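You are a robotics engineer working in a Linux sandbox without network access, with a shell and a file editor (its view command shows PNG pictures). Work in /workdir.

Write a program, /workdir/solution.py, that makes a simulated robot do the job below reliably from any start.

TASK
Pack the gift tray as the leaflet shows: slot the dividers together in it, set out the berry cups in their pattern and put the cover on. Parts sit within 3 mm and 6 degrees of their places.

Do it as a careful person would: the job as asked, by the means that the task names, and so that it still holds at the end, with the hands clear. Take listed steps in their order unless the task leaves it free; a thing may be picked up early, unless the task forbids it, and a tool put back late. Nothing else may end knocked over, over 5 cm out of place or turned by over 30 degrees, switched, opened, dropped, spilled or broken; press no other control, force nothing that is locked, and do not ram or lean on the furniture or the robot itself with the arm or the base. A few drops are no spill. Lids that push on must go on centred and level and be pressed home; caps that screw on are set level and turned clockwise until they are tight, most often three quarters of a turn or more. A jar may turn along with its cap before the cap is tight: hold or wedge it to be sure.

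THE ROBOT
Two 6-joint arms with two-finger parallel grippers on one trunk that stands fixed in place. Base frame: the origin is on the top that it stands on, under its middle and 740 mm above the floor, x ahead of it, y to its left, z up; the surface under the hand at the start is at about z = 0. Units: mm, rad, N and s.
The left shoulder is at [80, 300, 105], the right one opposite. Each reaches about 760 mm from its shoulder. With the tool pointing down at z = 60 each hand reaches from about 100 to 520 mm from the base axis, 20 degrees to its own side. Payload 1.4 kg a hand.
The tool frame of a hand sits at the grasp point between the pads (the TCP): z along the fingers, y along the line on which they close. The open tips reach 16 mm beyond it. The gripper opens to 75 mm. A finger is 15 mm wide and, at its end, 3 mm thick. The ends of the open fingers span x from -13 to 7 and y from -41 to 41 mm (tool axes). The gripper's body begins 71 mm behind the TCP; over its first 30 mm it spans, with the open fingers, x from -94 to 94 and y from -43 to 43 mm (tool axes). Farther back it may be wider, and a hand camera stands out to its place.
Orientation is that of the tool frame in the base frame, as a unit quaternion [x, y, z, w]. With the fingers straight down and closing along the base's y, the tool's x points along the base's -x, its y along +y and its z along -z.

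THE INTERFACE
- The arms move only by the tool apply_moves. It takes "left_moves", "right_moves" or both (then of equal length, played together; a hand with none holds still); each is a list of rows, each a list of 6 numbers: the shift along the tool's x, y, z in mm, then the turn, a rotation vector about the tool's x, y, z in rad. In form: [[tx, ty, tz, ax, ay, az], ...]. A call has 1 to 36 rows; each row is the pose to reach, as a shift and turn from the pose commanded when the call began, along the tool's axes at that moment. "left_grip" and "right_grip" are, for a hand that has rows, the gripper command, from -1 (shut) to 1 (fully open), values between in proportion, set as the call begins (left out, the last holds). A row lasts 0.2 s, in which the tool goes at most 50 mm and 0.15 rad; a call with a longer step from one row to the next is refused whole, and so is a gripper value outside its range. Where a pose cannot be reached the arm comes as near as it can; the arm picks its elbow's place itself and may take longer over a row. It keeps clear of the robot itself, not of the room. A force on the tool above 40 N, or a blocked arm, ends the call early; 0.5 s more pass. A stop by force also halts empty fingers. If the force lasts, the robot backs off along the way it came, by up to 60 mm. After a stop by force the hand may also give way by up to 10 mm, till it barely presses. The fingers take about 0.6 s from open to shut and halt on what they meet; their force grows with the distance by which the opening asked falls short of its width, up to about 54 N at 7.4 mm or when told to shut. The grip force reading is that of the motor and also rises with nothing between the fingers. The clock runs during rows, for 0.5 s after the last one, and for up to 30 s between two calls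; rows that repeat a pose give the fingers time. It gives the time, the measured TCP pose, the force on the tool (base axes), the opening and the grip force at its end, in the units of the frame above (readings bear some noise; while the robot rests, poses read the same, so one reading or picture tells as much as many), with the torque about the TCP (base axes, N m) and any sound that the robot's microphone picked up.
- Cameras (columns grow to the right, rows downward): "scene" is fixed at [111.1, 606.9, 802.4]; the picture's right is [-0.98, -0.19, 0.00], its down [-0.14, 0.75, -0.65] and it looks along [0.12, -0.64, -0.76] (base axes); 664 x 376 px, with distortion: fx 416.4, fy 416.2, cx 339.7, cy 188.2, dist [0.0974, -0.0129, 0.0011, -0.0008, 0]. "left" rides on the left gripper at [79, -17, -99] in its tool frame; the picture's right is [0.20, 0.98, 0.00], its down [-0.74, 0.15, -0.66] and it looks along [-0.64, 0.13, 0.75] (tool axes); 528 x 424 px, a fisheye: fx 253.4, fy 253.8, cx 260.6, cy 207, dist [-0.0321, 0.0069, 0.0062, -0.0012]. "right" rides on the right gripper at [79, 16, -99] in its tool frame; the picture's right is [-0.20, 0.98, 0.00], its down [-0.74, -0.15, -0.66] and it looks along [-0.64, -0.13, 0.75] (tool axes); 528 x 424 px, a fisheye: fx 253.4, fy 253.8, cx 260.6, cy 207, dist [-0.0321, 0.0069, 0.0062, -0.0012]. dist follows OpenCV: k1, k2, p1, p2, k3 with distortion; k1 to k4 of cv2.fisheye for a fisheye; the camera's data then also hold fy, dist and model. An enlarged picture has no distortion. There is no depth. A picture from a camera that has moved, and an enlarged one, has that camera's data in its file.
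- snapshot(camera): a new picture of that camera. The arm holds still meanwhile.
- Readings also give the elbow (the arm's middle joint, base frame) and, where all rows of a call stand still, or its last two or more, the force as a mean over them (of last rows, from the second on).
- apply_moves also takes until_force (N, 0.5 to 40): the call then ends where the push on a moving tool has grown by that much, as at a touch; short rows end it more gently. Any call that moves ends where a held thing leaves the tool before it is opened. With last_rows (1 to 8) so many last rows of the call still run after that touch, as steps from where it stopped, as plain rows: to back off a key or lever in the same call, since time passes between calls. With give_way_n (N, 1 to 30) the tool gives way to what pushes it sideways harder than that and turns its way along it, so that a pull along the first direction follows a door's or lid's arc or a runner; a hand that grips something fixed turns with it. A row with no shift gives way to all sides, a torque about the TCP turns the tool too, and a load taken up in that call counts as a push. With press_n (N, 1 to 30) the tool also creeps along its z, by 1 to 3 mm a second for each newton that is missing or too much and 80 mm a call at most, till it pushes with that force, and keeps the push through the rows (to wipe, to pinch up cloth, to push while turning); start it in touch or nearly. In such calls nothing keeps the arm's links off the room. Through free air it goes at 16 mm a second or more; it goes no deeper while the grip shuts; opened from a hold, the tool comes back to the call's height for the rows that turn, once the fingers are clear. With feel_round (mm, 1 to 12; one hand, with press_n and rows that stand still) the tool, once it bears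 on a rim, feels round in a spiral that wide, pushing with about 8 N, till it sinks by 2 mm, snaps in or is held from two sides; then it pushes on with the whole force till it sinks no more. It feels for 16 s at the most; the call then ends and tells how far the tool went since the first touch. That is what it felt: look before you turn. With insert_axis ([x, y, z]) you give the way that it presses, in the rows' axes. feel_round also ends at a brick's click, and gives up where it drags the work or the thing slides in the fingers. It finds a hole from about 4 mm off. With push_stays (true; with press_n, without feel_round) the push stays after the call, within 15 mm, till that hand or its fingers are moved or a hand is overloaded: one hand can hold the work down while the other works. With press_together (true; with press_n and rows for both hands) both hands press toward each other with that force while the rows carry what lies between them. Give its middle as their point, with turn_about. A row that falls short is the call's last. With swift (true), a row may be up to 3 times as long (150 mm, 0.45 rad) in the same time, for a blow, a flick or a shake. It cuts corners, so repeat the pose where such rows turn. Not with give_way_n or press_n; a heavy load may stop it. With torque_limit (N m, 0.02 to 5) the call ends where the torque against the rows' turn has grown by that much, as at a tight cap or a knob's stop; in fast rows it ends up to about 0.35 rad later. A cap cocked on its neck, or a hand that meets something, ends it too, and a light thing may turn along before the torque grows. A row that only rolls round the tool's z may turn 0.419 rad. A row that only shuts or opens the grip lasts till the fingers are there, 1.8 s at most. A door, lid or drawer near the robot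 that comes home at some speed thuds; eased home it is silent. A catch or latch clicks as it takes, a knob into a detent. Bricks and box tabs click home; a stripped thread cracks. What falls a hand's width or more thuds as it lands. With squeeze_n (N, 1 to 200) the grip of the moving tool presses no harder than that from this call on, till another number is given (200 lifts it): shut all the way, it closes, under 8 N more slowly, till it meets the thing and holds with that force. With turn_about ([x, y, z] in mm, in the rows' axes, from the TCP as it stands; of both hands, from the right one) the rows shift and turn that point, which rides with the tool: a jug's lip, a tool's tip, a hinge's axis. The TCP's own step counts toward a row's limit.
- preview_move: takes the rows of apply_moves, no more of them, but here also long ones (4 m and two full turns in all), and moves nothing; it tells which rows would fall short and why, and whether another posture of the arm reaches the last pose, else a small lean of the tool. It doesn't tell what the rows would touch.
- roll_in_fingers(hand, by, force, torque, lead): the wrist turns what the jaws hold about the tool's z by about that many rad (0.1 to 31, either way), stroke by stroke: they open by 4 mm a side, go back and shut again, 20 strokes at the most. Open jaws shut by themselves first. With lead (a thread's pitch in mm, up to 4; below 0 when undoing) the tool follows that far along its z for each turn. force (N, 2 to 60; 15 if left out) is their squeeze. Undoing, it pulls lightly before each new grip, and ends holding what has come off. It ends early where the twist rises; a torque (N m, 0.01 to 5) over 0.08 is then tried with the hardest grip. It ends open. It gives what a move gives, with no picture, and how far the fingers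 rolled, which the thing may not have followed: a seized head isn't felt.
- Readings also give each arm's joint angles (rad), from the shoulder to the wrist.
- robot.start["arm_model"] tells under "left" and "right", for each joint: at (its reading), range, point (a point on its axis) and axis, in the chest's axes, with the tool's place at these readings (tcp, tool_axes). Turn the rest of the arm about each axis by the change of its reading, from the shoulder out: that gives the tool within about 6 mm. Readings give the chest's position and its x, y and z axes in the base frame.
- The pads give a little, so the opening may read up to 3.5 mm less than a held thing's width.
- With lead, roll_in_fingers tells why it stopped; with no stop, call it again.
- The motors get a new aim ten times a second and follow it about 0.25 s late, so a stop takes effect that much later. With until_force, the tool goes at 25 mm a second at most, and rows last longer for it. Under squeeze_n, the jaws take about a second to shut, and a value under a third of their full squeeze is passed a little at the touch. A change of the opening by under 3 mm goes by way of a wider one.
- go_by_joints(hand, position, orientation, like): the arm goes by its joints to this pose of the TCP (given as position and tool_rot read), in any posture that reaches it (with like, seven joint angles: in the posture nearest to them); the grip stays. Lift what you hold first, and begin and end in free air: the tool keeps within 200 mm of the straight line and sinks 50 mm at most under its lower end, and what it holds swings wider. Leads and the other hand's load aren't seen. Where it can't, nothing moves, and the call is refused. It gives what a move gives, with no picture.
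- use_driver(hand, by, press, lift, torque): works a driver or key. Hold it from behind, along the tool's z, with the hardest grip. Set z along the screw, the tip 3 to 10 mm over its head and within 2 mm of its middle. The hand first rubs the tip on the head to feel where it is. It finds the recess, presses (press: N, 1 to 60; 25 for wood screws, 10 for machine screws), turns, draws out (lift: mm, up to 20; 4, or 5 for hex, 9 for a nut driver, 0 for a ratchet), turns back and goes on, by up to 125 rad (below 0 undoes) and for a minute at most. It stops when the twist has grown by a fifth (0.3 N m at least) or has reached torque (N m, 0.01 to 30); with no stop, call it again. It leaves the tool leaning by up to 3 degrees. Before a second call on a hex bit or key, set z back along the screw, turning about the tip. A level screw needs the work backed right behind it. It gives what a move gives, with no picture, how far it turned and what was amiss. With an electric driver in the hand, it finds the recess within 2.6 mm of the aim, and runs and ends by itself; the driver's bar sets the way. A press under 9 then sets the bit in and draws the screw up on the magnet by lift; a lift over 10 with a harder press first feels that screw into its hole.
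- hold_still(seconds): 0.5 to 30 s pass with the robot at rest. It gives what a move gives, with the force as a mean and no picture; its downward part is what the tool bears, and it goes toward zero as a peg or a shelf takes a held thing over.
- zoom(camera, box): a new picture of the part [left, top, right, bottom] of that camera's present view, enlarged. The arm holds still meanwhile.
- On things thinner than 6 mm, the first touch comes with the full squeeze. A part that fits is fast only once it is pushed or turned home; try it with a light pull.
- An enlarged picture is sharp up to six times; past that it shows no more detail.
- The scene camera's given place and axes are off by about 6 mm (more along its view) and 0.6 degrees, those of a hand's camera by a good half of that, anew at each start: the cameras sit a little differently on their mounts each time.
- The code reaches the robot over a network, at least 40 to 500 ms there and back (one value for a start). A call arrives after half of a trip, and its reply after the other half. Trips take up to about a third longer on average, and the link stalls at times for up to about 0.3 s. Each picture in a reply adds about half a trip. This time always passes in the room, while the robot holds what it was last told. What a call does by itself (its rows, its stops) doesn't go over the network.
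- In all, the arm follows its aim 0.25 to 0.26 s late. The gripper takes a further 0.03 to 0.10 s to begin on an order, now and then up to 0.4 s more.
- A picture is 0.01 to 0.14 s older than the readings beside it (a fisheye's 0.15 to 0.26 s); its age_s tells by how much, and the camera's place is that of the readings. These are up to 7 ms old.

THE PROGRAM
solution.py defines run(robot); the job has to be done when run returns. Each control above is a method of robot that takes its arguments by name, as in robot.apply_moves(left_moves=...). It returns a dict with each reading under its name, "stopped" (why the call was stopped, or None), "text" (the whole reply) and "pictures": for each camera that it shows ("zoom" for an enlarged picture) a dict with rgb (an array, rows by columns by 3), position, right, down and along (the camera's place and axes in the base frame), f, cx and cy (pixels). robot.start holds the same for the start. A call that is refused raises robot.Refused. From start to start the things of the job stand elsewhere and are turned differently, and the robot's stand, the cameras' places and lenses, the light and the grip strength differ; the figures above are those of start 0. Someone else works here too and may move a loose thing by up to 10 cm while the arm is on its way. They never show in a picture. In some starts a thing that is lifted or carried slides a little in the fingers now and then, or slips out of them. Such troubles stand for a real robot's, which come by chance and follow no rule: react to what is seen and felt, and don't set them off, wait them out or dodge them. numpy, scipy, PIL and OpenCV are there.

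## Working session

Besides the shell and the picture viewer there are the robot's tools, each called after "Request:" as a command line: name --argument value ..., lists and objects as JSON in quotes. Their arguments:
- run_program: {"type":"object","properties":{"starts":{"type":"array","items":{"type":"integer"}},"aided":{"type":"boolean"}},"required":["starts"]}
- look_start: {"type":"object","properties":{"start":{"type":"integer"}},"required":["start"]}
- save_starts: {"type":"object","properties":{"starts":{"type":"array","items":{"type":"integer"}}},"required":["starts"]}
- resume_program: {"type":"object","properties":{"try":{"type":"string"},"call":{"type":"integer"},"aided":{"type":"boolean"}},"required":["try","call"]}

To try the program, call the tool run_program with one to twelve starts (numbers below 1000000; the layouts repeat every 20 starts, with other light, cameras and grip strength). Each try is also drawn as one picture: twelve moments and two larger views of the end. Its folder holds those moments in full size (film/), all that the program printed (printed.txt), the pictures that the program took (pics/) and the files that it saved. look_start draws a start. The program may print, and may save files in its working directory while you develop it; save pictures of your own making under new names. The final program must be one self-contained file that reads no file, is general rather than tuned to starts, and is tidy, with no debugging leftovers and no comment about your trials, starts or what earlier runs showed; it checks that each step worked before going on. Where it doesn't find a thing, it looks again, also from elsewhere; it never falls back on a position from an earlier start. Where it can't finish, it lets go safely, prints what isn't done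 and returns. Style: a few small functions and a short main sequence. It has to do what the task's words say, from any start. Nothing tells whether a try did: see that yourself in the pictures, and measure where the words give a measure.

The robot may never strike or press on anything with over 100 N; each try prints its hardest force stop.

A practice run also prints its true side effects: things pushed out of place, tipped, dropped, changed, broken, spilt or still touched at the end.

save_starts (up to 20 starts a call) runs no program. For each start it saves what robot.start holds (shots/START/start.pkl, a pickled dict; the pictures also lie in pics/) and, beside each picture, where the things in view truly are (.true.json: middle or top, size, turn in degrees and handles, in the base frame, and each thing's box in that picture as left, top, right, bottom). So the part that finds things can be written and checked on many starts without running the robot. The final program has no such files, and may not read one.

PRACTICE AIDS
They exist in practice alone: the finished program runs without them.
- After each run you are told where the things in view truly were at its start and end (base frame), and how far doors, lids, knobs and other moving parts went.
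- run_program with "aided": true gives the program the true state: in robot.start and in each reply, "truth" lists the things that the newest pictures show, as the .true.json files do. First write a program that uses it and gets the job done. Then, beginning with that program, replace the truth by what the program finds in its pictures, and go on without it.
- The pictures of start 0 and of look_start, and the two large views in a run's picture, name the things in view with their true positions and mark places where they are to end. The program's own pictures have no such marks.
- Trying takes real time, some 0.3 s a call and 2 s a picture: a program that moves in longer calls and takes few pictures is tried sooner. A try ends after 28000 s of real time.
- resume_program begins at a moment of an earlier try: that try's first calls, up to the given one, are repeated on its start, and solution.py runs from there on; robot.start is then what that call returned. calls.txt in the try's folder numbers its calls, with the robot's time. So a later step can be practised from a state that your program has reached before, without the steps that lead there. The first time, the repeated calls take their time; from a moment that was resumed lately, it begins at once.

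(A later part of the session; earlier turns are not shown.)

```bash
cd /workdir; cat src/d_parts.py
```

```text
# ---------------------------------------------------------------- finding the parts

COMPASS = np.stack([np.cos(np.arange(48) * np.pi / 24), np.sin(np.arange(48) * np.pi / 24)], -1)
BERRY_Z, STEM_Z, COVER_TOP = 35.0, 48.5, 65.0


def ground(x, y):
    """The height of what a thing stands on there."""
    on_board = (x > BOARD[0][0]) & (x < BOARD[1][0]) & (abs(y) < BOARD[1][1])
    return np.where(np.maximum(abs(x), abs(y)) < 87, FLOOR_Z, on_board * BOARD_Z)


def lodged(place):
    """Whether a cup in this pose lies on its side in the tray."""
    return lean(place) > 30 and ground(*place[:2, 3]) == FLOOR_Z


class Stem:
    """The red spot among a berry's leaves."""

    def point(self, seen):
        """The middle of what shows of it: from the side, that lies lower."""
        return 0, 0, STEM_Z - 5.6 - 6.3 * seen[:3, 2] @ unit(moved(seen, [(0, 0, STEM_Z)])[0])

    def find(self, picture, seen):
        """Its pixel, near where it is expected, or None."""
        point = moved(seen, [self.point(seen)])[0]
        around = plane(np.arange(-24, 24.1, 0.5), np.arange(-24, 24.1, 0.5), 0)[..., :2]
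        pixels = (picture.pixels(point) + around * picture.focal[0] / norm(point)).astype(np.float32)
        logs, labels = np.log(cv2.remap(picture.rgb, pixels, None, cv2.INTER_CUBIC).clip(0) + 4), picture.labels_at(pixels)
        red, leaves = logs[..., 0] - logs[..., 1], (labels == LEAF).astype(np.float32)
        spot = cv2.GaussianBlur(red, (0, 0), 2.4) - cv2.GaussianBlur(red, (0, 0), 8)
        score = spot * (labels > 0) * (norm(around, axis=-1) < 14) * np.minimum(cv2.GaussianBlur(leaves, (0, 0), 12) / 0.08, 1)
        peak = np.unravel_index(score.argmax(), score.shape)
        weights = np.maximum(spot - spot[peak] / 2, 0) * (norm(around - around[peak], axis=-1) < 5)
        return np.tensordot(weights, pixels, 2) / weights.sum() if score[peak] > 0.15 else None

    def matches(self, picture, seen, reach):
        pixel = self.find(picture, seen)
        return NO_MATCHES if pixel is None else (np.tile(self.point(seen), (60, 1)), np.tile(np.eye(2), (30, 1)), np.tile(pixel, 30), 60)


class CupShape(Outlined):
    """A paper cup and its berry: two convex bodies, given by the heights and radii of rings."""
    by_light = 0.5
    RINGS = [[(0, 15.8), (4, 16.7), (9, 17.8), (13, 18.7), (18, 19.8), (22, 20.7)],
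             [(22, 16.1), (28, 17.5), (35, 18.1), (41, 17.5), (44.5, 15), (47, 9.5)]]
    POINTS = np.array([[(*r * way, h) for h, r in body for way in COMPASS] for body in RINGS])

    def __init__(self, colour):
        self.colour = colour

    def extents(self, picture, seen):
        """For each body, point and direction in the picture: how far out the point lies."""
        return picture.pixels(moved(seen, self.POINTS)) @ COMPASS.T

    def outline(self, picture, seen):
        extents = self.extents(picture, seen)
        body, way = np.nonzero(extents.max(1) > extents.max(1)[::-1] - 1)
        points = self.POINTS[body, extents.argmax(1)[body, way]]
        keep = picture.labels_at(picture.pixels(moved(seen, points))) > 0
        behind = TEAL | WOOD | PURPLE * lodged(picture.camera @ seen)
        return points[keep], COMPASS[way[keep]], np.full(keep.sum(), self.colour), np.full(keep.sum(), behind)

    def match(self, picture, place):
        """How well the colours bear out a cup in this pose, and the picture's weight."""
        seen = inv(picture.camera) @ place
        middle, calyx = moved(seen, [(0, 0, 22), (0, 0, STEM_Z)])
        scale = picture.focal[0] / norm(middle)
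        pixels = picture.pixels(middle) + plane(range(-38, 39, 2), range(-38, 39, 2), 0).reshape(-1, 3)[:, :2] * scale
        labels = picture.labels_at(pixels)
        inside = ((pixels @ COMPASS.T)[:, None] <= self.extents(picture, seen).max(1)).all(2).any(1)
        leafy = norm(pixels - picture.pixels(calyx), axis=1) < 13 * scale
        ours, leaves = (labels & self.colour > 0) | (labels & (LEAF | RED) > 0) & leafy, labels == LEAF
        overlap = (ours & inside).sum() / (((ours | inside) & (labels > 0) & ~(leafy & ~ours)).sum() + 1)
        facing = np.clip(-seen[:3, 2] @ unit(calyx), 0, 0.5)
        return (overlap + ((leaves & leafy).sum() - (leaves & inside & ~leafy).sum() - 25 * facing * (labels[leafy] > 0).mean()).clip(-15, 15) / 100,
                (labels[inside] > 0).mean() ** 4 * scale ** 2)


def on_side(tilt):
    return pose((0, 0, 20)) @ about("y", tilt) @ pose((0, 0, -22))


def cup_poses(x, y):
    """How a cup with its middle over this spot may rest: upright, or on its side in any direction."""
    level = pose((x, y, ground(x, y)))
    return [level] + [level @ about("z", yaw) @ on_side(tilt) for tilt in (100, 78) for yaw in range(0, 360, 30)]


def measure_cup(pictures, cup, guesses):
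    """The best of these poses after fitting each to the nearest clear picture: its match by colour and by stem, and the pose."""
    shape = cup.shapes[0]
    views = sorted(pictures, key=lambda picture: -shape.match(picture, guesses[0])[1])[:3]
    results = []
    for guess in guesses:
        cov = spread((8, 8, 0.1), 0.03 if lean(guess) < 5 else (0.5, 0.5, 15))
        place, shares = fit_pose(views[:3 if lodged(guess) else 1], cup.shapes, guess, pose(moved(guess, [(0, 0, 22)])[0]), cov, (12, 6, 3, 2))
        scores, weights = np.array([shape.match(picture, place) for picture in views]).T
        results.append((scores @ weights / (weights.sum() + 0.1), shares[1], place))
    return max(results, key=lambda result: result[0] + 0.1 * result[1])


def cup_spots(pictures, colour):
    """Spots of a cup's size and colour, best first."""
    grid = plane(range(-240, 340, 4), range(-560, 600, 4), 22)
    grid[..., 2] += ground(grid[..., 0], grid[..., 1])
    votes, weight = np.zeros(grid.shape[:2]), 0.15
    for picture in pictures:
        seen = moved(inv(picture.camera), grid)
        pixels, scale = picture.pixels(seen), picture.focal[0] / norm(seen, axis=-1)
        sums = cv2.integral((picture.labels & colour > 0) * np.uint8(1) | (picture.labels == LEAF))
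        shares = []
        for half in (13, 42):
            (u0, v0), (u1, v1) = (np.moveaxis(np.clip(pixels + s * (half * scale[..., None] + 1), 0, picture.labels.shape[::-1]), -1, 0).astype(int) for s in (-1, 1))
            shares.append((sums[v1, u1] - sums[v0, u1] - sums[v1, u0] + sums[v0, u0]) / np.maximum((u1 - u0) * (v1 - v0), 1))
        trust = (picture.labels_at(pixels) > 0) * scale ** 3
        votes, weight = votes + trust * (shares[0] - shares[1]), weight + trust
    votes = cv2.blur(votes / weight, (3, 3))
    peaks = (votes == cv2.dilate(votes, np.ones((15, 15)))) & (votes > 0.2)
    return grid[peaks][np.argsort(-votes[peaks])]


RIBBONS = Boxes([((-92, -8, COVER_TOP - 0.3), (92, 8, COVER_TOP), RIBBON), ((-8, -92, COVER_TOP - 0.3), (8, 92, COVER_TOP), RIBBON)],
                ANY & ~RIBBON & ~PINK)


def flat_spot(pictures, colour, height, pattern):
    """A thing's pose on the board, roughly: where its colour, at this height, forms a square pattern."""
    grid = plane(range(-250, 420, 3), range(-600, 600, 3), height)
    labels = np.array([p.labels_on(grid) for p in pictures])
    trust = (labels > 0) * np.array([(200 / norm(grid - p.camera[:3, 3], axis=-1)) ** 3 for p in pictures])
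    score, place = best_match(grid, [((labels == colour) * trust).sum(0) / (trust.sum(0) + 0.02)],
                              lambda x, y: [pattern(*np.sort([abs(x), abs(y)], 0))], 48, range(-44, 45, 4))
    return place if score > 150 else None


def strip_line(pictures, colour, near):
    """The pose of a divider's middle line, roughly: along the points over the mat that show its colour from several sides."""
    grid, votes = np.array([plane(*(np.arange(-180, 181, 3) + near[:2, None]), z) for z in range(13, 80, 3)]), 0
    for picture in pictures:
        eye, pixels = picture.camera[:3, 3], picture.pixels(moved(inv(picture.camera), grid))
        behind = eye + (grid - eye) * (eye[2] - BOARD_Z) / (eye[2] - grid[..., 2:])
        labels = np.bitwise_or.reduce([picture.labels_at(pixels + step) for step in 2 * COMPASS[::12]])
        labels *= ((behind > np.add(MAT[0], 6)) & (behind < np.subtract(MAT[1], 6)))[..., :2].all(-1)
        votes = votes + np.where(labels & colour, 1, -1.0 * (labels > 0))
    filled = (votes >= 2) & (grid[..., 2] > ground(grid[..., 0], grid[..., 1]))
    score, place = best_match(grid[0], [(votes * filled).max(0)], lambda x, y: [1.0 * (abs(x) < 84) * (abs(y) < 5)], 30, range(0, 180, 3))
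    if score > 60:
        points = moved(inv(place), grid[filled])
        points = points[(abs(points[:, :2]) < (84, 20)).all(1)]
        (yaw, rise), middle = np.polyfit(points[:, 0], points[:, 1:], 1)
        return place @ pose((0, *middle), (0, -np.arctan(rise), yaw))


def slot_contrast(pictures, place, heights):
    """How clearly slots show between these heights of a divider."""
    points = np.array([plane(np.arange(-7, 7.1, 0.5) + x, [0], z)[:, 0] for x in (-PITCH / 2, PITCH / 2) for z in np.linspace(*heights, 5)])
    total = 0
    for picture in pictures:
        pixels = picture.pixels(moved(inv(picture.camera) @ place, points)).astype(np.float32)
        across = cv2.remap(picture.rgb, pixels, None, cv2.INTER_LINEAR).reshape(2, 5, -1, 3).mean(1)
        dips = norm(across[:, 7:-7] - (across[:, :-14] + across[:, 14:]) / 2, axis=-1)
        total += dips.max(1) @ (picture.labels_at(pixels) > 0).reshape(2, -1).all(1)
    return total


class Grip:
    """A way to hold a part: tool poses in its frame and what speaks against each. The openings are those to approach with,
    the least and the most when held, and to let go with; slip is how it may come to sit differently in the fingers.
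    The ground may stop the tips short by give, and the part may be rocked lengthwise by sway as it goes in or out."""

    def __init__(self, poses, costs, openings, squeeze, slip, give=0, sway=0):
        self.poses, self.costs, self.squeeze, self.slip, self.give, self.sway = poses, costs(poses), squeeze, slip, give, sway
        self.wide, self.least, self.most, self.loose = openings


class Part:
    """A part and where it is believed to be; its frame is at the middle of its underside.

    BULK: blocks that fill it. TURNS: the turns that leave it the same. GRIP: how it is usually held.
    STAGES: heights above its place where it is lined up, and how closely. TOLERANCE: how far off it may end.
    DRIFT: how it may lie differently. SLIDES: how it may slide far in the fingers. SURE: a match that leaves no doubt.
    HEADINGS: the ways it may stand. LYING: how it may lie on its side.
    """
    SURE, SLIDES, HEADINGS = 0.4, [pose((0, 0, 10)), *turns("y", (-15, 15, -35, 35))], turns("z", [0])

    def __init__(self, name, shapes, place):
        self.name, self.shapes, self.place = name, shapes, place
        self.in_hand, self.lost, self.packed, self.failed_grips = None, place is None, False, []

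    def blocks(self):
        return [] if self.place is None else [(self.place @ frame, half, rounding) for frame, half, rounding in self.BULK]

    def balls(self, place):
        """Balls (x, y, z, radius) that fill it in this pose."""
        return np.array([(*point, rounding) for frame, half, rounding in self.BULK for point in moved(
            place @ frame, list(itertools.product(*(np.linspace(-h, h, int(h / 15) + 1 + (h > 0)) for h in half))))])

    def fitted(self, picture):
        """Its pose as a picture has it, and how well that matches."""
        place, shares = fit_pose([picture], self.shapes, self.place, self.place, self.DRIFT, (10, 6, 3, 2))
        return place, shares[0]

    def measure(self, picture, least=None):
        """Corrects its place by a picture. Tells whether the match is sure, or at least as good as asked."""
        place, match = self.fitted(picture)
        if match > self.SURE:
            self.place = place
        return match > (least or self.SURE)

    def measure_in_hand(self, picture, tool, slip):
        """Corrects how it sits in the fingers."""
        pads = tool @ pose((0, 0, 8))
        for k, slide in enumerate([np.eye(4), *self.SLIDES]):
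            guess = pads @ slide @ inv(pads) @ tool @ self.in_hand
            place, shares = fit_pose([picture], self.shapes, guess, pads, slip, (20, 10, 6, 3, 2))
            if max(shares) > (0.72 if k else 0.35):
                self.in_hand = inv(tool) @ place
            if max(shares) > (0.72 if k else 0.6):
                break
        self.place = tool @ self.in_hand

    def leeway(self):
        """Turns that closing fingers may give it."""
        return [np.eye(4)]

    def miss(self, goal):
        """How far it is from a pose; 1 is as far as is tolerated."""
        return norm(vector6(inv(goal @ self.TURNS) @ self.place) / self.TOLERANCE, axis=1).min()


class Tray(Part):
    BULK, DRIFT = [block(*box) for box in TRAY], spread((0.6, 0.6, 0.01), (0.003, 0.003, 0.25))

    def __init__(self):
        super().__init__("tray", [Boxes([(*box, PURPLE) for box in TRAY], TEAL | WOOD)], np.eye(4))

    def spot(self, pictures):
        return flat_spot(pictures, PURPLE, 25, lambda across, along: np.select([along < 75, along < 97, along < 120], [0, 1, -1.0]))

    def covers(self, poses):
        """Which of these poses lie in or over the tray."""
        return abs((inv(self.place) @ poses)[..., :2, 3]).max(-1) < 80

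    def holds(self, part):
        return part.place is not None and part.in_hand is None and self.covers(part.place)


class Strip(Part):
    BULK, TURNS, HEADINGS = [block((-83, 0, 1), (83, 0, 27), 1)], turns("z", (0, 180)), turns("z", (0, 45, 90, 135))
    LYING, FLIP = pose((0, 14, 7)) @ about("x", 90) @ TURNS, pose((0, 0, 28)) @ about("x", 180)
    GRIP = Grip(pairs([pose((x, 0, z)) for x in (-50, -35, -20, -8, 4, 20, 35, 50) for z in (21, 24)],
                      DOWN @ turns("y", (-22, -11, 0, 15)) @ pose((0, 0, -10))),
                lambda poses: abs(poses[:, 0, 3] + 8) / 8 + poses[:, 2, 3] / 3,
                (14, 0.3, 3, 9), 25, spread((3, 0.3, 2), (0.3, 3, 0.4)), sway=2)
    BY_FOOT = Grip(FLIP @ GRIP.poses, lambda poses: 30 + abs(poses[:, 0, 3]) / 8, (14, 0.3, 3, 14), 25, GRIP.slip)
    BY_EDGES = Grip(pairs(pose([(x, -5, 14) for x in (-64, -46, -12, 12, 46, 64)]) @ about("x", 90),
                          pairs(turns("z", (0, 180)), turns("y", (-15, 0, 15))) @ pose((0, 0, -16))),
                    lambda poses: 30 * abs(poses[:, 0, 2]) + abs(abs(poses[:, 0, 3]) - 52) / 3,
                    (40, 22, 31, 40), 10, spread((3, 0.3, 2), (5, 3, 0.4)), give=7)
    HOVER, STAGES, LEVER, TOLERANCE = 35, [(32, 1.2)], 85, (10, 2.4, 4.5, 0.12, 0.035, 0.03)
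    DRIFT = spread((1.5, 1.5, 1.0), (0.6, 0.7, 1.5))

    def __init__(self, name, colour, holder):
        super().__init__(name, [Boxes([((-84.5, -1, 0), (84.5, 1, 28), colour | PINK)], TEAL | PURPLE, 0.3)], pose((*holder, BOARD_Z)) @ about("z", 90))
        self.colour = colour

    def leeway(self):
        """If it leans, the fingers may come more upright than it is."""
        angle = min(np.degrees(np.arcsin(abs(self.place[2, 1:3]).min())), 25)
        tips = pose((0, 0, 14 + 3 * np.sign(self.place[2, 2])))
        return tips @ turns("x", (0, -angle, angle) if angle > 8 else [0]) @ inv(tips)

    def find(self, whole, known):
        """Finds it near where it was, beside the known blocks, however it stands or lies. If it lies, its slots tell which edge is its top."""
        pictures = [picture.without(known) for picture in whole]
        line, middle = strip_line(pictures, self.colour, self.place[:3, 3]), pose((0, 0, 14))
        guesses = [self.place @ middle, *([] if line is None else line @ turns("x", range(-60, 91, 30)))]
        self.place, shares = fit_pose(pictures, self.shapes, self.place, self.place, self.DRIFT, (10, 6, 3, 2))
        if sorted(shares)[-2] < 0.58:
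            self.place, shares = max((fit_pose(pictures, self.shapes, guess @ inv(middle), guess, spread((12, 6, 6), (15, 4, 3)), (20, 12, 6, 3, 2))
                                      for guess in guesses), key=lambda result: sum(result[1]))
        self.lost = sorted(shares)[-2] < self.SURE
        slots_up = slot_contrast(whole, self.place, (17, 25)) > slot_contrast(whole, self.place, (3, 11))
        if lean(self.place) > 135 or lean(self.place) > 45 and slots_up != (self.colour == GOLD):
            self.place = self.place @ self.FLIP


class Cup(Part):
    BULK, TURNS = [block((0, 0, 20), (0, 0, 31), 20)], turns("z", range(0, 360, 15))
    LYING = on_side(100) @ turns("z", (0, 180))
    GRIP = Grip(pairs(pose((0, 0, BERRY_Z)) @ DOWN @ turns("y", range(-130, 131, 10)), pose([(0, 0, -7), (0, 0, -11)])),
                lambda poses: np.tile([0, 3.0], len(poses) // 2) + 15 * np.maximum(poses[:, 2, 2], 0),
                (58, 30, 43, 46), 10, spread((0.7, 0.3, 1.5), (0.5, 0.7, 0.3)))
    NARROW = Grip(pairs(pairs(pose([(0, 0, 10), (0, 0, BERRY_Z)]), turns("z", (0, 7.5))), DOWN @ turns("y", range(-130, 131, 10)) @ pose((0, 0, -11))),
                  lambda poses: 10 + 15 * np.maximum(poses[:, 2, 2], 0), (47, 30, 43, 47), 10, GRIP.slip)
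    IN_CELL = Grip(pairs(pose([(0, 0, 10), (0, 0, 22), (0, 0, 34)]), DOWN @ turns("y", range(-110, 111, 10)) @ pose((0, 0, -11))),
                   lambda poses: 0, (44, 30, 43, 47), 10, spread((3, 0.3, 3), (5, 10, 5)))
    HOVER, STAGES, LEVER, TOLERANCE = 52, [(52, 5), (5, 1.3)], 30, (2, 2, 4, 0.08, 0.08, 10)
    SURE, SLIDES = 0.6, []

    def __init__(self, name, colour):
        super().__init__(name, [CupShape(colour), Stem()], None)

    def fitted(self, picture):
        """A slanting look tells little of how far away the cup stands, and one look alone little of a cup that lies in a cell."""
        if lodged(self.place):
            return self.place, 1
        by_colour, by_stem, place = measure_cup([picture], self, [self.place])
        sight = unit(moved(place, [(0, 0, BERRY_Z)])[0] - picture.camera[:3, 3]) * (1, 1, 0)
        place[:3, 3] -= sight * (sight @ (place - self.place)[:3, 3]) * norm(sight) ** 6
        return place, max(by_colour + 0.15 * (norm((place - self.place)[:3, 3]) < 5), by_stem)


class Cover(Part):
    BULK, TURNS = [block((-92, -92, 0), (92, 92, COVER_TOP)), block((0, 0, 70), (0, 0, 70), 20)], turns("z", range(0, 360, 90))
    GRIP = Grip(pairs(turns("z", range(0, 360, 30)), pose((0, 0, COVER_TOP + 10)) @ DOWN @ turns("y", (-30, -15, 0)) @ pose((0, 0, -10))),
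                lambda poses: 0, (60, 22, 44, 56), 30, spread((3, 1, 3), (2, 4, 3)))
    HOVER, STAGES, LEVER, TOLERANCE = 57, [(57, 4), (34, 1.5), (6, 1.5)], 90, (2.2, 2.2, 4, 0.04, 0.04, 0.05)
    DRIFT = spread((6, 6, 1), (2, 2, 4))

    def __init__(self):
        super().__init__("cover", [RIBBONS], None)

    def fitted(self, picture):
        """It may also lie aslant on other things."""
        place, match = super().fitted(picture)
        if match < 0.7:
            aslant, shares = fit_pose([picture], self.shapes, self.place, self.place, spread(20, 10), (40, 20, 10, 6, 3, 2))
            if shares[0] > match + 0.1:
                return aslant, shares[0]
        return place, match

    def spot(self, pictures):
        place = flat_spot(pictures, RIBBON, BOARD_Z + COVER_TOP, lambda across, along: (along < 92) * np.select([across < 9, across < 30], [1, -0.3]))
        return None if place is None else raised(place, BOARD_Z)
```

```bash
cd /workdir; cat src/e_bench.py; sed -n 1,200p src/f_steps.py
```

```text
# ---------------------------------------------------------------- keeping clear

def hand_balls(width, camera):
    """Balls (x, y, z, radius) that fill the gripper and the way along which its tips close, in the tool's frame."""
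    finger = [(4, 14.5, 1.5), (-3, 14.5, 1.5), (4, 0, 2.3), (-7, 0, 2.3), (-17, 0, 2.3), (4, -14, 3.3), (-10, -14, 3.3),
              (-23, -14, 3.3), (2, -33, 7), (-16, -33, 7), (-34, -33, 7), (0, -52, 10), (-28, -52, 10), (-54, -54, 10), (-87, -68, 10)]
    return np.array([(x, s * (width / 2 + r), z, r) for x, z, r in finger for s in (-1, 1)]
                    + [(x, s * max(width / 2 - inward, 0), z, r) for x, z, r in finger[:2] for inward in (3.5, 8.5) for s in (-1, 1)]
                    + [(x, y, -86, 16) for x in (-5, -40, -75) for y in np.linspace(-1, 1, 4) * max(30, 11 + width / 2)]
                    + [(-44, 0, -130, 32), (-44, 0, -180, 32), (45, 0, -110, 15), (*camera + (4, 0, -7), 23)])


def depth_to(blocks, points):
    """How far each point is from the nearest of these blocks."""
    least = np.full(points.shape[:-1], np.inf)
    for frame, half, rounding in blocks:
        beyond = abs((points - frame[:3, 3]) @ frame[:3, :3]) - half
        least = np.minimum(least, norm(np.maximum(beyond, 0), axis=-1) + np.minimum(beyond.max(-1), 0) - rounding)
    return least


LEAFLET = pose((228, 10, 0)) @ about("y", 27)
FURNITURE = [block((-2000, -2000, -100), (2000, 2000, 0)), block(*BOARD), *(block(*box) for box in HOLDER_BLOCKS), block((0, -225, 0), (4, 225, 300), 0, LEAFLET),
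             block((-900, -900, 0), (900, -640, 900)), block((430, -900, 0), (900, 900, 900))]
MAST = rod(np.array([5, 0, 85]), np.array([-290, 0, 950]), 25)
BODY = [MAST, block((-15, -15, 0), (15, 15, 45), 35), *(block((25, y - 100, 0), (95, y + 100, 5)) for y in (-300, 300)),
        *(block((60, y, low), (60, y, 105), radius) for y in (-300, 300) for low, radius in ((0, 40), (105, 58)))]
GUARDED = [MAST, block((-30, -30, 0), (30, 30, 90), 8), *(block((29, y - 105, 0), (94, y + 105, 62)) for y in (-300, 300))]
HOUSING = block((-30, -36, -25), (47, 36, 50), 4)
LAYER = block((-400, -700, 0), (400, 700, 100))


class Bench:
    """The arms and the parts, and moves that keep clear of them."""

    def __init__(self, robot, stand, parts):
        self.arms = [Arm(robot, side, stand) for side in SIDES]
        self.arms[0].partner, self.arms[1].partner = self.arms[::-1]
        self.tray, self.parts = Tray(), parts

    def robot_blocks(self):
        """The robot's mast and its arms' feet."""
        left, right = (arm.shoulder() * (1, 1, 0) for arm in self.arms)
        stand = pose((left + right) / 2, (0, 0, np.arctan2((right - left)[0], (left - right)[1]))) @ pose((-60, 0, 0))
        return [(stand @ frame, half, rounding) for frame, half, rounding in BODY]

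    def others(self, without):
        return [b for part in self.parts if part is not without and not part.lost for b in part.blocks()]

    def obstacles(self, without, give=0):
        """What the arms have to keep clear of, with the ground lowered by give."""
        blocks = [*FURNITURE, *self.robot_blocks(), *self.tray.blocks(), *self.others(without)]
        return [(raised(frame, -give * (frame[2, 3] + half[2] <= FLOOR_Z + 1)), half, rounding) for frame, half, rounding in blocks]

    def arm_blocks(self, arm, posture):
        """An arm in this posture; its hand in detail if it holds out a divider."""
        tool, _, pivots = arm.truly(posture)
        hand = [block(ball[:3], ball[:3], ball[3] + 10, tool) for ball in hand_balls(arm.width, arm.lens[:3, 3])] if arm.offers else []
        return [rod(*pivots[1:3], 50), rod(*pivots[2:4], 50), *(hand or [block((-80, -45, -200), (90, 45, 0), 25, tool)])]

    def waiting(self, arm):
        """The posture in which an arm waits while the other works."""
        aside = np.array([(yaw, *FOLDED) for yaw in (-0.9, -0.6, -0.3, 0)])
        return arm.joints if arm.offers else aside[np.minimum(self.clearance(arm, aside, FURNITURE), 70).argmax()]

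    def clearance(self, arm, postures, blocks, width=None):
        """For each posture, the least distance between these blocks and the forearm, the hand and its load."""
        tool, _, pivots = arm.truly(postures)
        balls = hand_balls(width or arm.width, arm.lens[:3, 3])
        if arm.load and not width:
            balls = np.vstack([balls, arm.load.balls(arm.load.in_hand)])
        points = np.concatenate([moved(tool, balls[:, :3]), pivots[:, 2:5], pivots[:, 2:4].mean(1, keepdims=True)], 1)
        return (depth_to(blocks, points) - np.r_[balls[:, 3], 60, 55, 55, 45]).min(1)

    def room(self, arm, postures, blocks, width=None):
        """The same, and also to the arm's own shoulder and to where the robot, going by its readings, stops the hand short of its body."""
        balls = hand_balls(width or arm.width, arm.lens[:3, 3])
        tool, axes, pivots = arm.truly(postures)
        along = unit(pivots[:, 2] - pivots[:, 1])
        housed = (moved(tool, balls[:, :3]) - pivots[:, 1:2]) @ np.stack([np.cross(axes[:, 1], along), axes[:, 1], along], -1)
        tool, _, pivots = arm.chain(postures)
        points, upper_arm = moved(tool, balls[:, :3]), np.linspace(pivots[:, 1:2], pivots[:, 2:3], 6)
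        guard = np.min([depth_to(GUARDED, points), *(norm(points - centre, axis=-1) - radius for centre, radius in zip(upper_arm, (48, 39, 39)))], 0)
        own = np.minimum(depth_to([HOUSING], housed) - balls[:, 3], guard - 13 - 0.6 * balls[:, 3])
        return np.minimum(self.clearance(arm, postures, blocks, width), own.min(1))

    def travel(self, arm, goal):
        """Goes to a posture, straight or up and over, whichever keeps clearer and above the loose things."""
        ends = np.array([arm.joints, goal])
        tools, ways = arm.truly(ends)[0], [ends]
        blocks = self.obstacles(arm.load) + self.arm_blocks(arm.partner, arm.partner.joints)
        for height in (100, 125, 150, 180, 220):
            lifted = tools.copy()
            lifted[:, 2, 3] = np.maximum(tools[:, 2, 3], height)
            ways.append(np.insert(ends, 1, arm.solve(lifted, ends)[0], 0))

        def cost(way):
            rows = np.array(arm.paced(way, 12, 0.1))
            return (np.maximum(22 - self.room(arm, rows, blocks), 0) ** 3
                    + 20 * np.clip(5 - self.clearance(arm, rows, [LAYER]), 0, 40) + 60).sum()
        arm.droop = np.zeros(6)
        return arm.follow(np.repeat(min(ways, key=cost)[1:], 2, 0)[:-1])

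    def use(self, arm):
        """Swings the other arm out of the way, unless it holds something out to this one."""
        other = arm.partner
        if abs(self.waiting(other) - other.joints).max() > 0.1:
            self.travel(other, self.waiting(other))

    def view(self, arm, target, heading):
        """Takes a picture of a place, from the side at this heading if that is clear and near at hand."""
        goals = pose((*target[:2], 30)) @ pairs(turns("z", range(0, 360, 15)), DOWN @ turns("y", range(-45, 31, 15))) @ pose((-10, 0, -135))
        postures, short = arm.solve(goals)
        aside = (goals @ arm.lens)[:, :2, 3] - target[:2] - 110 * np.array([np.cos(heading), np.sin(heading)])
        cost = (short + np.maximum(25 - self.room(arm, postures, self.obstacles(arm.load) + [LAYER]), 0) * 5
                + 8 * abs(postures - arm.joints).max(1) + 60 * goals[:, 2, 2] + 0.25 * norm(aside, axis=1))
        self.use(arm)
        self.travel(arm, postures[cost.argmin()])
        return self.look(arm)

    def look(self, arm):
        """Takes a picture, and notes whether the tray is where it was."""
        picture, place = arm.look(self.tray, all(part.packed or isinstance(part, Cover) for part in self.parts))
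        self.move_tray(place)
        if picture.shares[1] > 0.25 or self.tray.covers(arm.tool):
            self.tray.lost = picture.shares[1] <= 0.25
        return picture

    def move_tray(self, place):
        """Corrects the tray's place. What lies in it goes along."""
        for part in filter(self.tray.holds, self.parts):
            part.place = place @ inv(self.tray.place) @ part.place
        self.tray.place = place

    def in_view(self, picture, part):
        """Whether a good deal of the part would show in the picture."""
        points = part.balls(part.place)[:, :3]
        sight = np.linspace(points, picture.camera[:3, 3], 20)
        return ((picture.labels_on(points) > 0) & (depth_to(self.others(part), sight).min(0) > 0)).mean() > 0.5

    def nearest_arm(self, place):
        return min(self.arms, key=lambda arm: norm(arm.shoulder()[:2] - place[:2]))


# ---------------------------------------------------------------- looking for the parts

def look_over(bench, arm_spots, heading):
    """Pictures of these places, each by the given arm."""
    return [bench.view(arm, spot, heading + 2.1 * k) for k, (arm, spot) in enumerate(arm_spots)]


def survey(bench, heading):
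    """Pictures of the whole table. Each arm begins with the tray, which corrects it."""
    spots = np.array([(x, y) for y in (360, 180, 0, -180, -360) for x in (-110, 160)])
    return look_over(bench, [(arm, spot) for arm in bench.arms
                             for spot in [(0, 0)] + [s for s in spots if bench.nearest_arm(s) is arm]], heading)


def find_cups(bench, pictures, cups):
    """Gives lost cups of one colour the best places in the pictures that nothing else explains."""
    taken = FURNITURE[2:] + bench.robot_blocks() + bench.others(None)
    spots = [spot for spot in cup_spots(pictures, cups[0].shapes[0].colour) if depth_to(taken, spot) > 10]
    found = sorted((measure_cup(pictures, cups[0], cup_poses(*spot[:2])) for spot in spots[:len(cups) + 3]), key=lambda result: -result[0])
    for cup, (by_colour, by_stem, place) in zip(cups, found):
        if by_colour + 0.15 * by_stem > 0.58:
            cup.place, cup.lost = place, False


def find_flat(pictures, part):
    """Finds the tray or the cover."""
    place = part.spot(pictures)
    if place is not None:
        part.place = place
        nearest = sorted(pictures, key=lambda p: norm(p.pixels(moved(inv(p.camera), part.balls(place)[:, :3]).mean(0)) - p.centre * (1, 0.6)))
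        part.lost = not any(part.measure(picture) for picture in nearest[:3])


def find_lost(bench, pictures):
    if bench.tray.lost:
        found = Tray()
        found.DRIFT = spread((4, 4, 0.01), (0.003, 0.003, 3))
        find_flat(pictures, found)
        bench.move_tray(found.place)
    for part in bench.parts:
        if part.lost and isinstance(part, Cover):
            find_flat(pictures, part)
        elif part.lost and isinstance(part, Strip):
            nearest = sorted(pictures, key=lambda picture: norm((picture.camera - part.place)[:3, 3]))
            part.find(nearest[:4], FURNITURE[2:-3] + bench.others(part))
    for colour in (PINK, WHITE, DARK):
        cups = [part for part in bench.parts if part.lost and isinstance(part, Cup) and part.shapes[0].colour == colour]
        if cups:
            find_cups(bench, pictures, cups)


def search(bench):
    """Looks for whatever is lost near where it was, and then all over the table."""
    for attempt in range(5):
        lost = [part for part in [bench.tray, *bench.parts] if part.lost]
        if not lost:
            return
        if attempt < 2 and lost[0].place is not None:
            spot = lost[0].place[:3, 3]
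            find_lost(bench, look_over(bench, [(bench.nearest_arm(spot), spot)] * 3, attempt))
        elif attempt < 4:
            find_lost(bench, survey(bench, attempt))
    raise Failed(f"the {lost[0].name} was not found")


def check_around(bench, arm, part, wary):
    """Measures a part, and if wary its neighbours, in a new picture. Fails if one of them has been moved."""
    picture, before = bench.look(arm), part.place
    part.lost = not part.measure(picture) and not arm.partner.load
    for other in bench.parts if wary else []:
        near = depth_to(other.blocks(), before[:3, 3]) < 170 and not bench.tray.holds(other)
        if other is not part and near and not isinstance(other, Strip) and bench.in_view(picture, other):
            other.lost = not other.measure(picture, 0.18)
    if any(other.lost for other in bench.parts) or norm(gap(part.place, before) * np.repeat([1, 40], 3)) > 12:
        raise Failed("something has been moved")


# ---------------------------------------------------------------- planning

class Goals:
    """Poses, in the tray's frame, where a part may be set down, and what speaks against each."""

    def __init__(self, poses, costs=0.0, most=1000):
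        costs = costs + np.zeros(len(poses))
        best = np.argsort(costs, kind="stable")[:min(most, np.isfinite(costs).sum())]
        self.poses, self.costs = poses[best], costs[best]


def reach_costs(bench, arm, part, tools, width, blocks):
    """What speaks against each tool pose, coming from above; infinite where it is out of reach or would touch."""
    costs, down = np.full(len(tools), np.inf), np.flatnonzero(tools[:, 2, 2] < -0.55)
    if len(down):
        low, short = arm.solve(tools[down])
        down, low = down[short < 0.5], low[short < 0.5]
    if len(down):
        high, short = arm.solve(arm.backed(tools[down], part.HOVER), low)
        postures = np.array([low, high])
        room = bench.room(arm, postures.reshape(-1, 6), blocks, width).reshape(2, -1).min(0)
        spare = np.minimum(postures - arm.limits[0], arm.limits[1] - postures).min((0, 2))
        costs[down] = np.where((room > 0.5) & (short < 0.5), 30 / np.clip(room, 0.5, 20) + 25 * (1 + tools[down, 2, 2]) + 0.3 / (spare + 0.05), np.inf)
    return costs + sum(25 * (norm(gap(tools, tool) * np.repeat([1, 40], 3), axis=-1) < 14) for tool in part.failed_grips)


def from_above(bench, tools):
    """Which tool poses point down enough to set a part down. In the tray the hand stays nearly upright, so that its camera sees the work."""
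    return tools[..., 2, 2] < np.where(bench.tray.covers(tools) & (tools[..., 2, 3] < 110), -0.92, -0.55)


def goal_costs(bench, arm, part, goals, grip, grasp):
    """What speaks against each goal, for a part that is held so."""
    tools = bench.tray.place @ goals.poses @ grasp
    return reach_costs(bench, arm, part, tools, grip.loose, bench.obstacles(part)) + goals.costs + 100 * ~from_above(bench, tools)


def move_costs(bench, arm, part, starts, goals, grip):
    """For each start pose and grasp: what speaks against gripping the part so and bringing it to the best of the goals."""
    picks, puts = starts[:, None] @ grip.poses, bench.tray.place @ goals.poses[:, None] @ grip.poses
    costs, usable = np.full(picks.shape[:2], np.inf), from_above(bench, puts).any(0)
    blocks = bench.obstacles(part, grip.give) + bench.arm_blocks(arm.partner, bench.waiting(arm.partner))
    costs[:, usable] = reach_costs(bench, arm, part, picks[:, usable].reshape(-1, 4, 4), grip.wide, blocks).reshape(len(starts), -1)
    for k in np.flatnonzero(np.isfinite(costs.min(0))):
        costs[:, k] += goal_costs(bench, arm, part, goals, grip, grip.poses[k]).min()
    slant = np.maximum(0.5 - picks[..., 2, :3] @ unit(arm.lens[:3, 3]), 0)
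    return costs + grip.costs + 20 * slant


class Move:
    """The best way to bring a part to one of some goals: the arm, the part's turn, the grasp and how the part then sits.
    With onward goals, the other hand takes it over and brings it there."""

    def __init__(self, bench, part, goals, grip=None, arms=None, onward=None):
        self.part, self.goals, self.grip, self.onward = part, goals, grip or part.GRIP, onward
        arms, leeway = arms or bench.arms, part.leeway()
        costs = np.array([[move_costs(bench, arm, part, part.place @ part.TURNS @ roll, goals, self.grip) + 4 * bool(k)
                           for k, roll in enumerate(leeway)] for arm in arms])
        arm, roll, turn, grasp = np.unravel_index(costs.argmin(), costs.shape)
        self.cost, self.arm, self.turn = costs.min(), arms[arm], part.TURNS[turn]
        self.grasp, self.in_hand = leeway[roll] @ self.grip.poses[grasp], inv(self.grip.poses[grasp])


def onward_costs(bench, part, poses, goals, arms=None):
    """What speaks against a further move from each of these poses, given in groups that look alike, to the goals."""
    costs = [move_costs(bench, arm, part, bench.tray.place @ poses.reshape(-1, 4, 4), goals, part.GRIP) for arm in arms or bench.arms]
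    return 15 + np.reshape(costs, (len(costs), len(poses), -1)).min((0, 2))


def room_at(bench, part, poses):
    """How far the part would be from all other things, in each of these poses."""
    balls = part.balls(np.eye(4))
    return (depth_to(bench.obstacles(part)[2:], moved(poses, balls[:, :3])) - balls[:, 3]).min(1)


def resting_places(bench, part, near, shun=(0, 0, 1000)):
    """Free and level spots where a part can wait, near one place and well away from another. Dividers show only on the mat."""
    spots, balls = plane(range(-165, 300, 45), range(-540, 541, 45), 0).reshape(-1, 3), part.balls(np.eye(4))
    spots[:, 2] = ground(spots[:, 0], spots[:, 1])
    poses = pairs(pose(spots[spots[:, 2] >= BOARD_Z * isinstance(part, Strip)]), part.HEADINGS)
    spots, points, room = poses[:, :3, 3], moved(poses, balls[:, :3]), room_at(bench, part, poses)
    level = np.all([ground(points[..., 0] + x, points[..., 1] + y) == spots[:, 2:] for x, y in COMPASS[6::12] * (balls[0, 3] * 2 + 5)], (0, 2))
    reach = np.min([abs(norm(spots - arm.shoulder(), axis=1) - 300) for arm in bench.arms], 0)
    costs = 300 / np.clip(room, 1, 60) + (reach + norm(spots - near, axis=1)) / 50
    free = level & (room > 12) & (norm(points - shun, axis=-1).min(1) > 125)
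    return Goals(inv(bench.tray.place) @ poses, np.where(free, costs, np.inf), 10 + 4 * len(part.HEADINGS))


def varied(goals, changes, costs=0.0):
    """Each goal with each of these changes."""
    return Goals(pairs(goals.poses, changes), (goals.costs[:, None] + costs + np.zeros(len(changes))).ravel())


def some_turns(part):
    return part.TURNS[::len(part.TURNS) // 12 or 1]


def choices(bench, part, goal):
    """Moves that get a part toward its goal, simplest first."""
    yield Move(bench, part, goal)
    upright, here = lean(part.place) < 45, part.place[:3, 3]
    middle = np.mean([arm.shoulder() for arm in bench.arms], 0) + (200, 0, 0)
    spots = resting_places(bench, part, middle if isinstance(part, Strip) else (here + bench.tray.place[:3, 3]) / 2)
    onward = np.minimum(onward_costs(bench, part, spots.poses[:, None] @ some_turns(part), goal), np.inf if upright else 60)
    spots = varied(Goals(spots.poses, spots.costs + onward), some_turns(part))
    if upright:
        yield Move(bench, part, spots)
        if isinstance(part, Cup):
            yield Move(bench, part, spots, part.NARROW)
    else:
        yield from passing(bench, part, middle, spots) if isinstance(part, Strip) else righting(bench, part, spots)
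    for other in bench.parts:
        if other is not part and not other.packed and not isinstance(other, Strip) and depth_to(other.blocks(), here) < 100:
            yield Move(bench, other, aside(bench, other, here))


def passing(bench, strip, middle, spots):
    """Moves for a fallen divider. If it lies flat, one hand lifts it by its edges and holds it out aslant, and the other
    stands it up. If only its foot sticks up, it is first laid flat."""
    yield Move(bench, strip, spots)
    between = pose(middle * (1, 1, 0) + list(itertools.product((-30, 30), (-70, 0, 70), (70, 100))))
```

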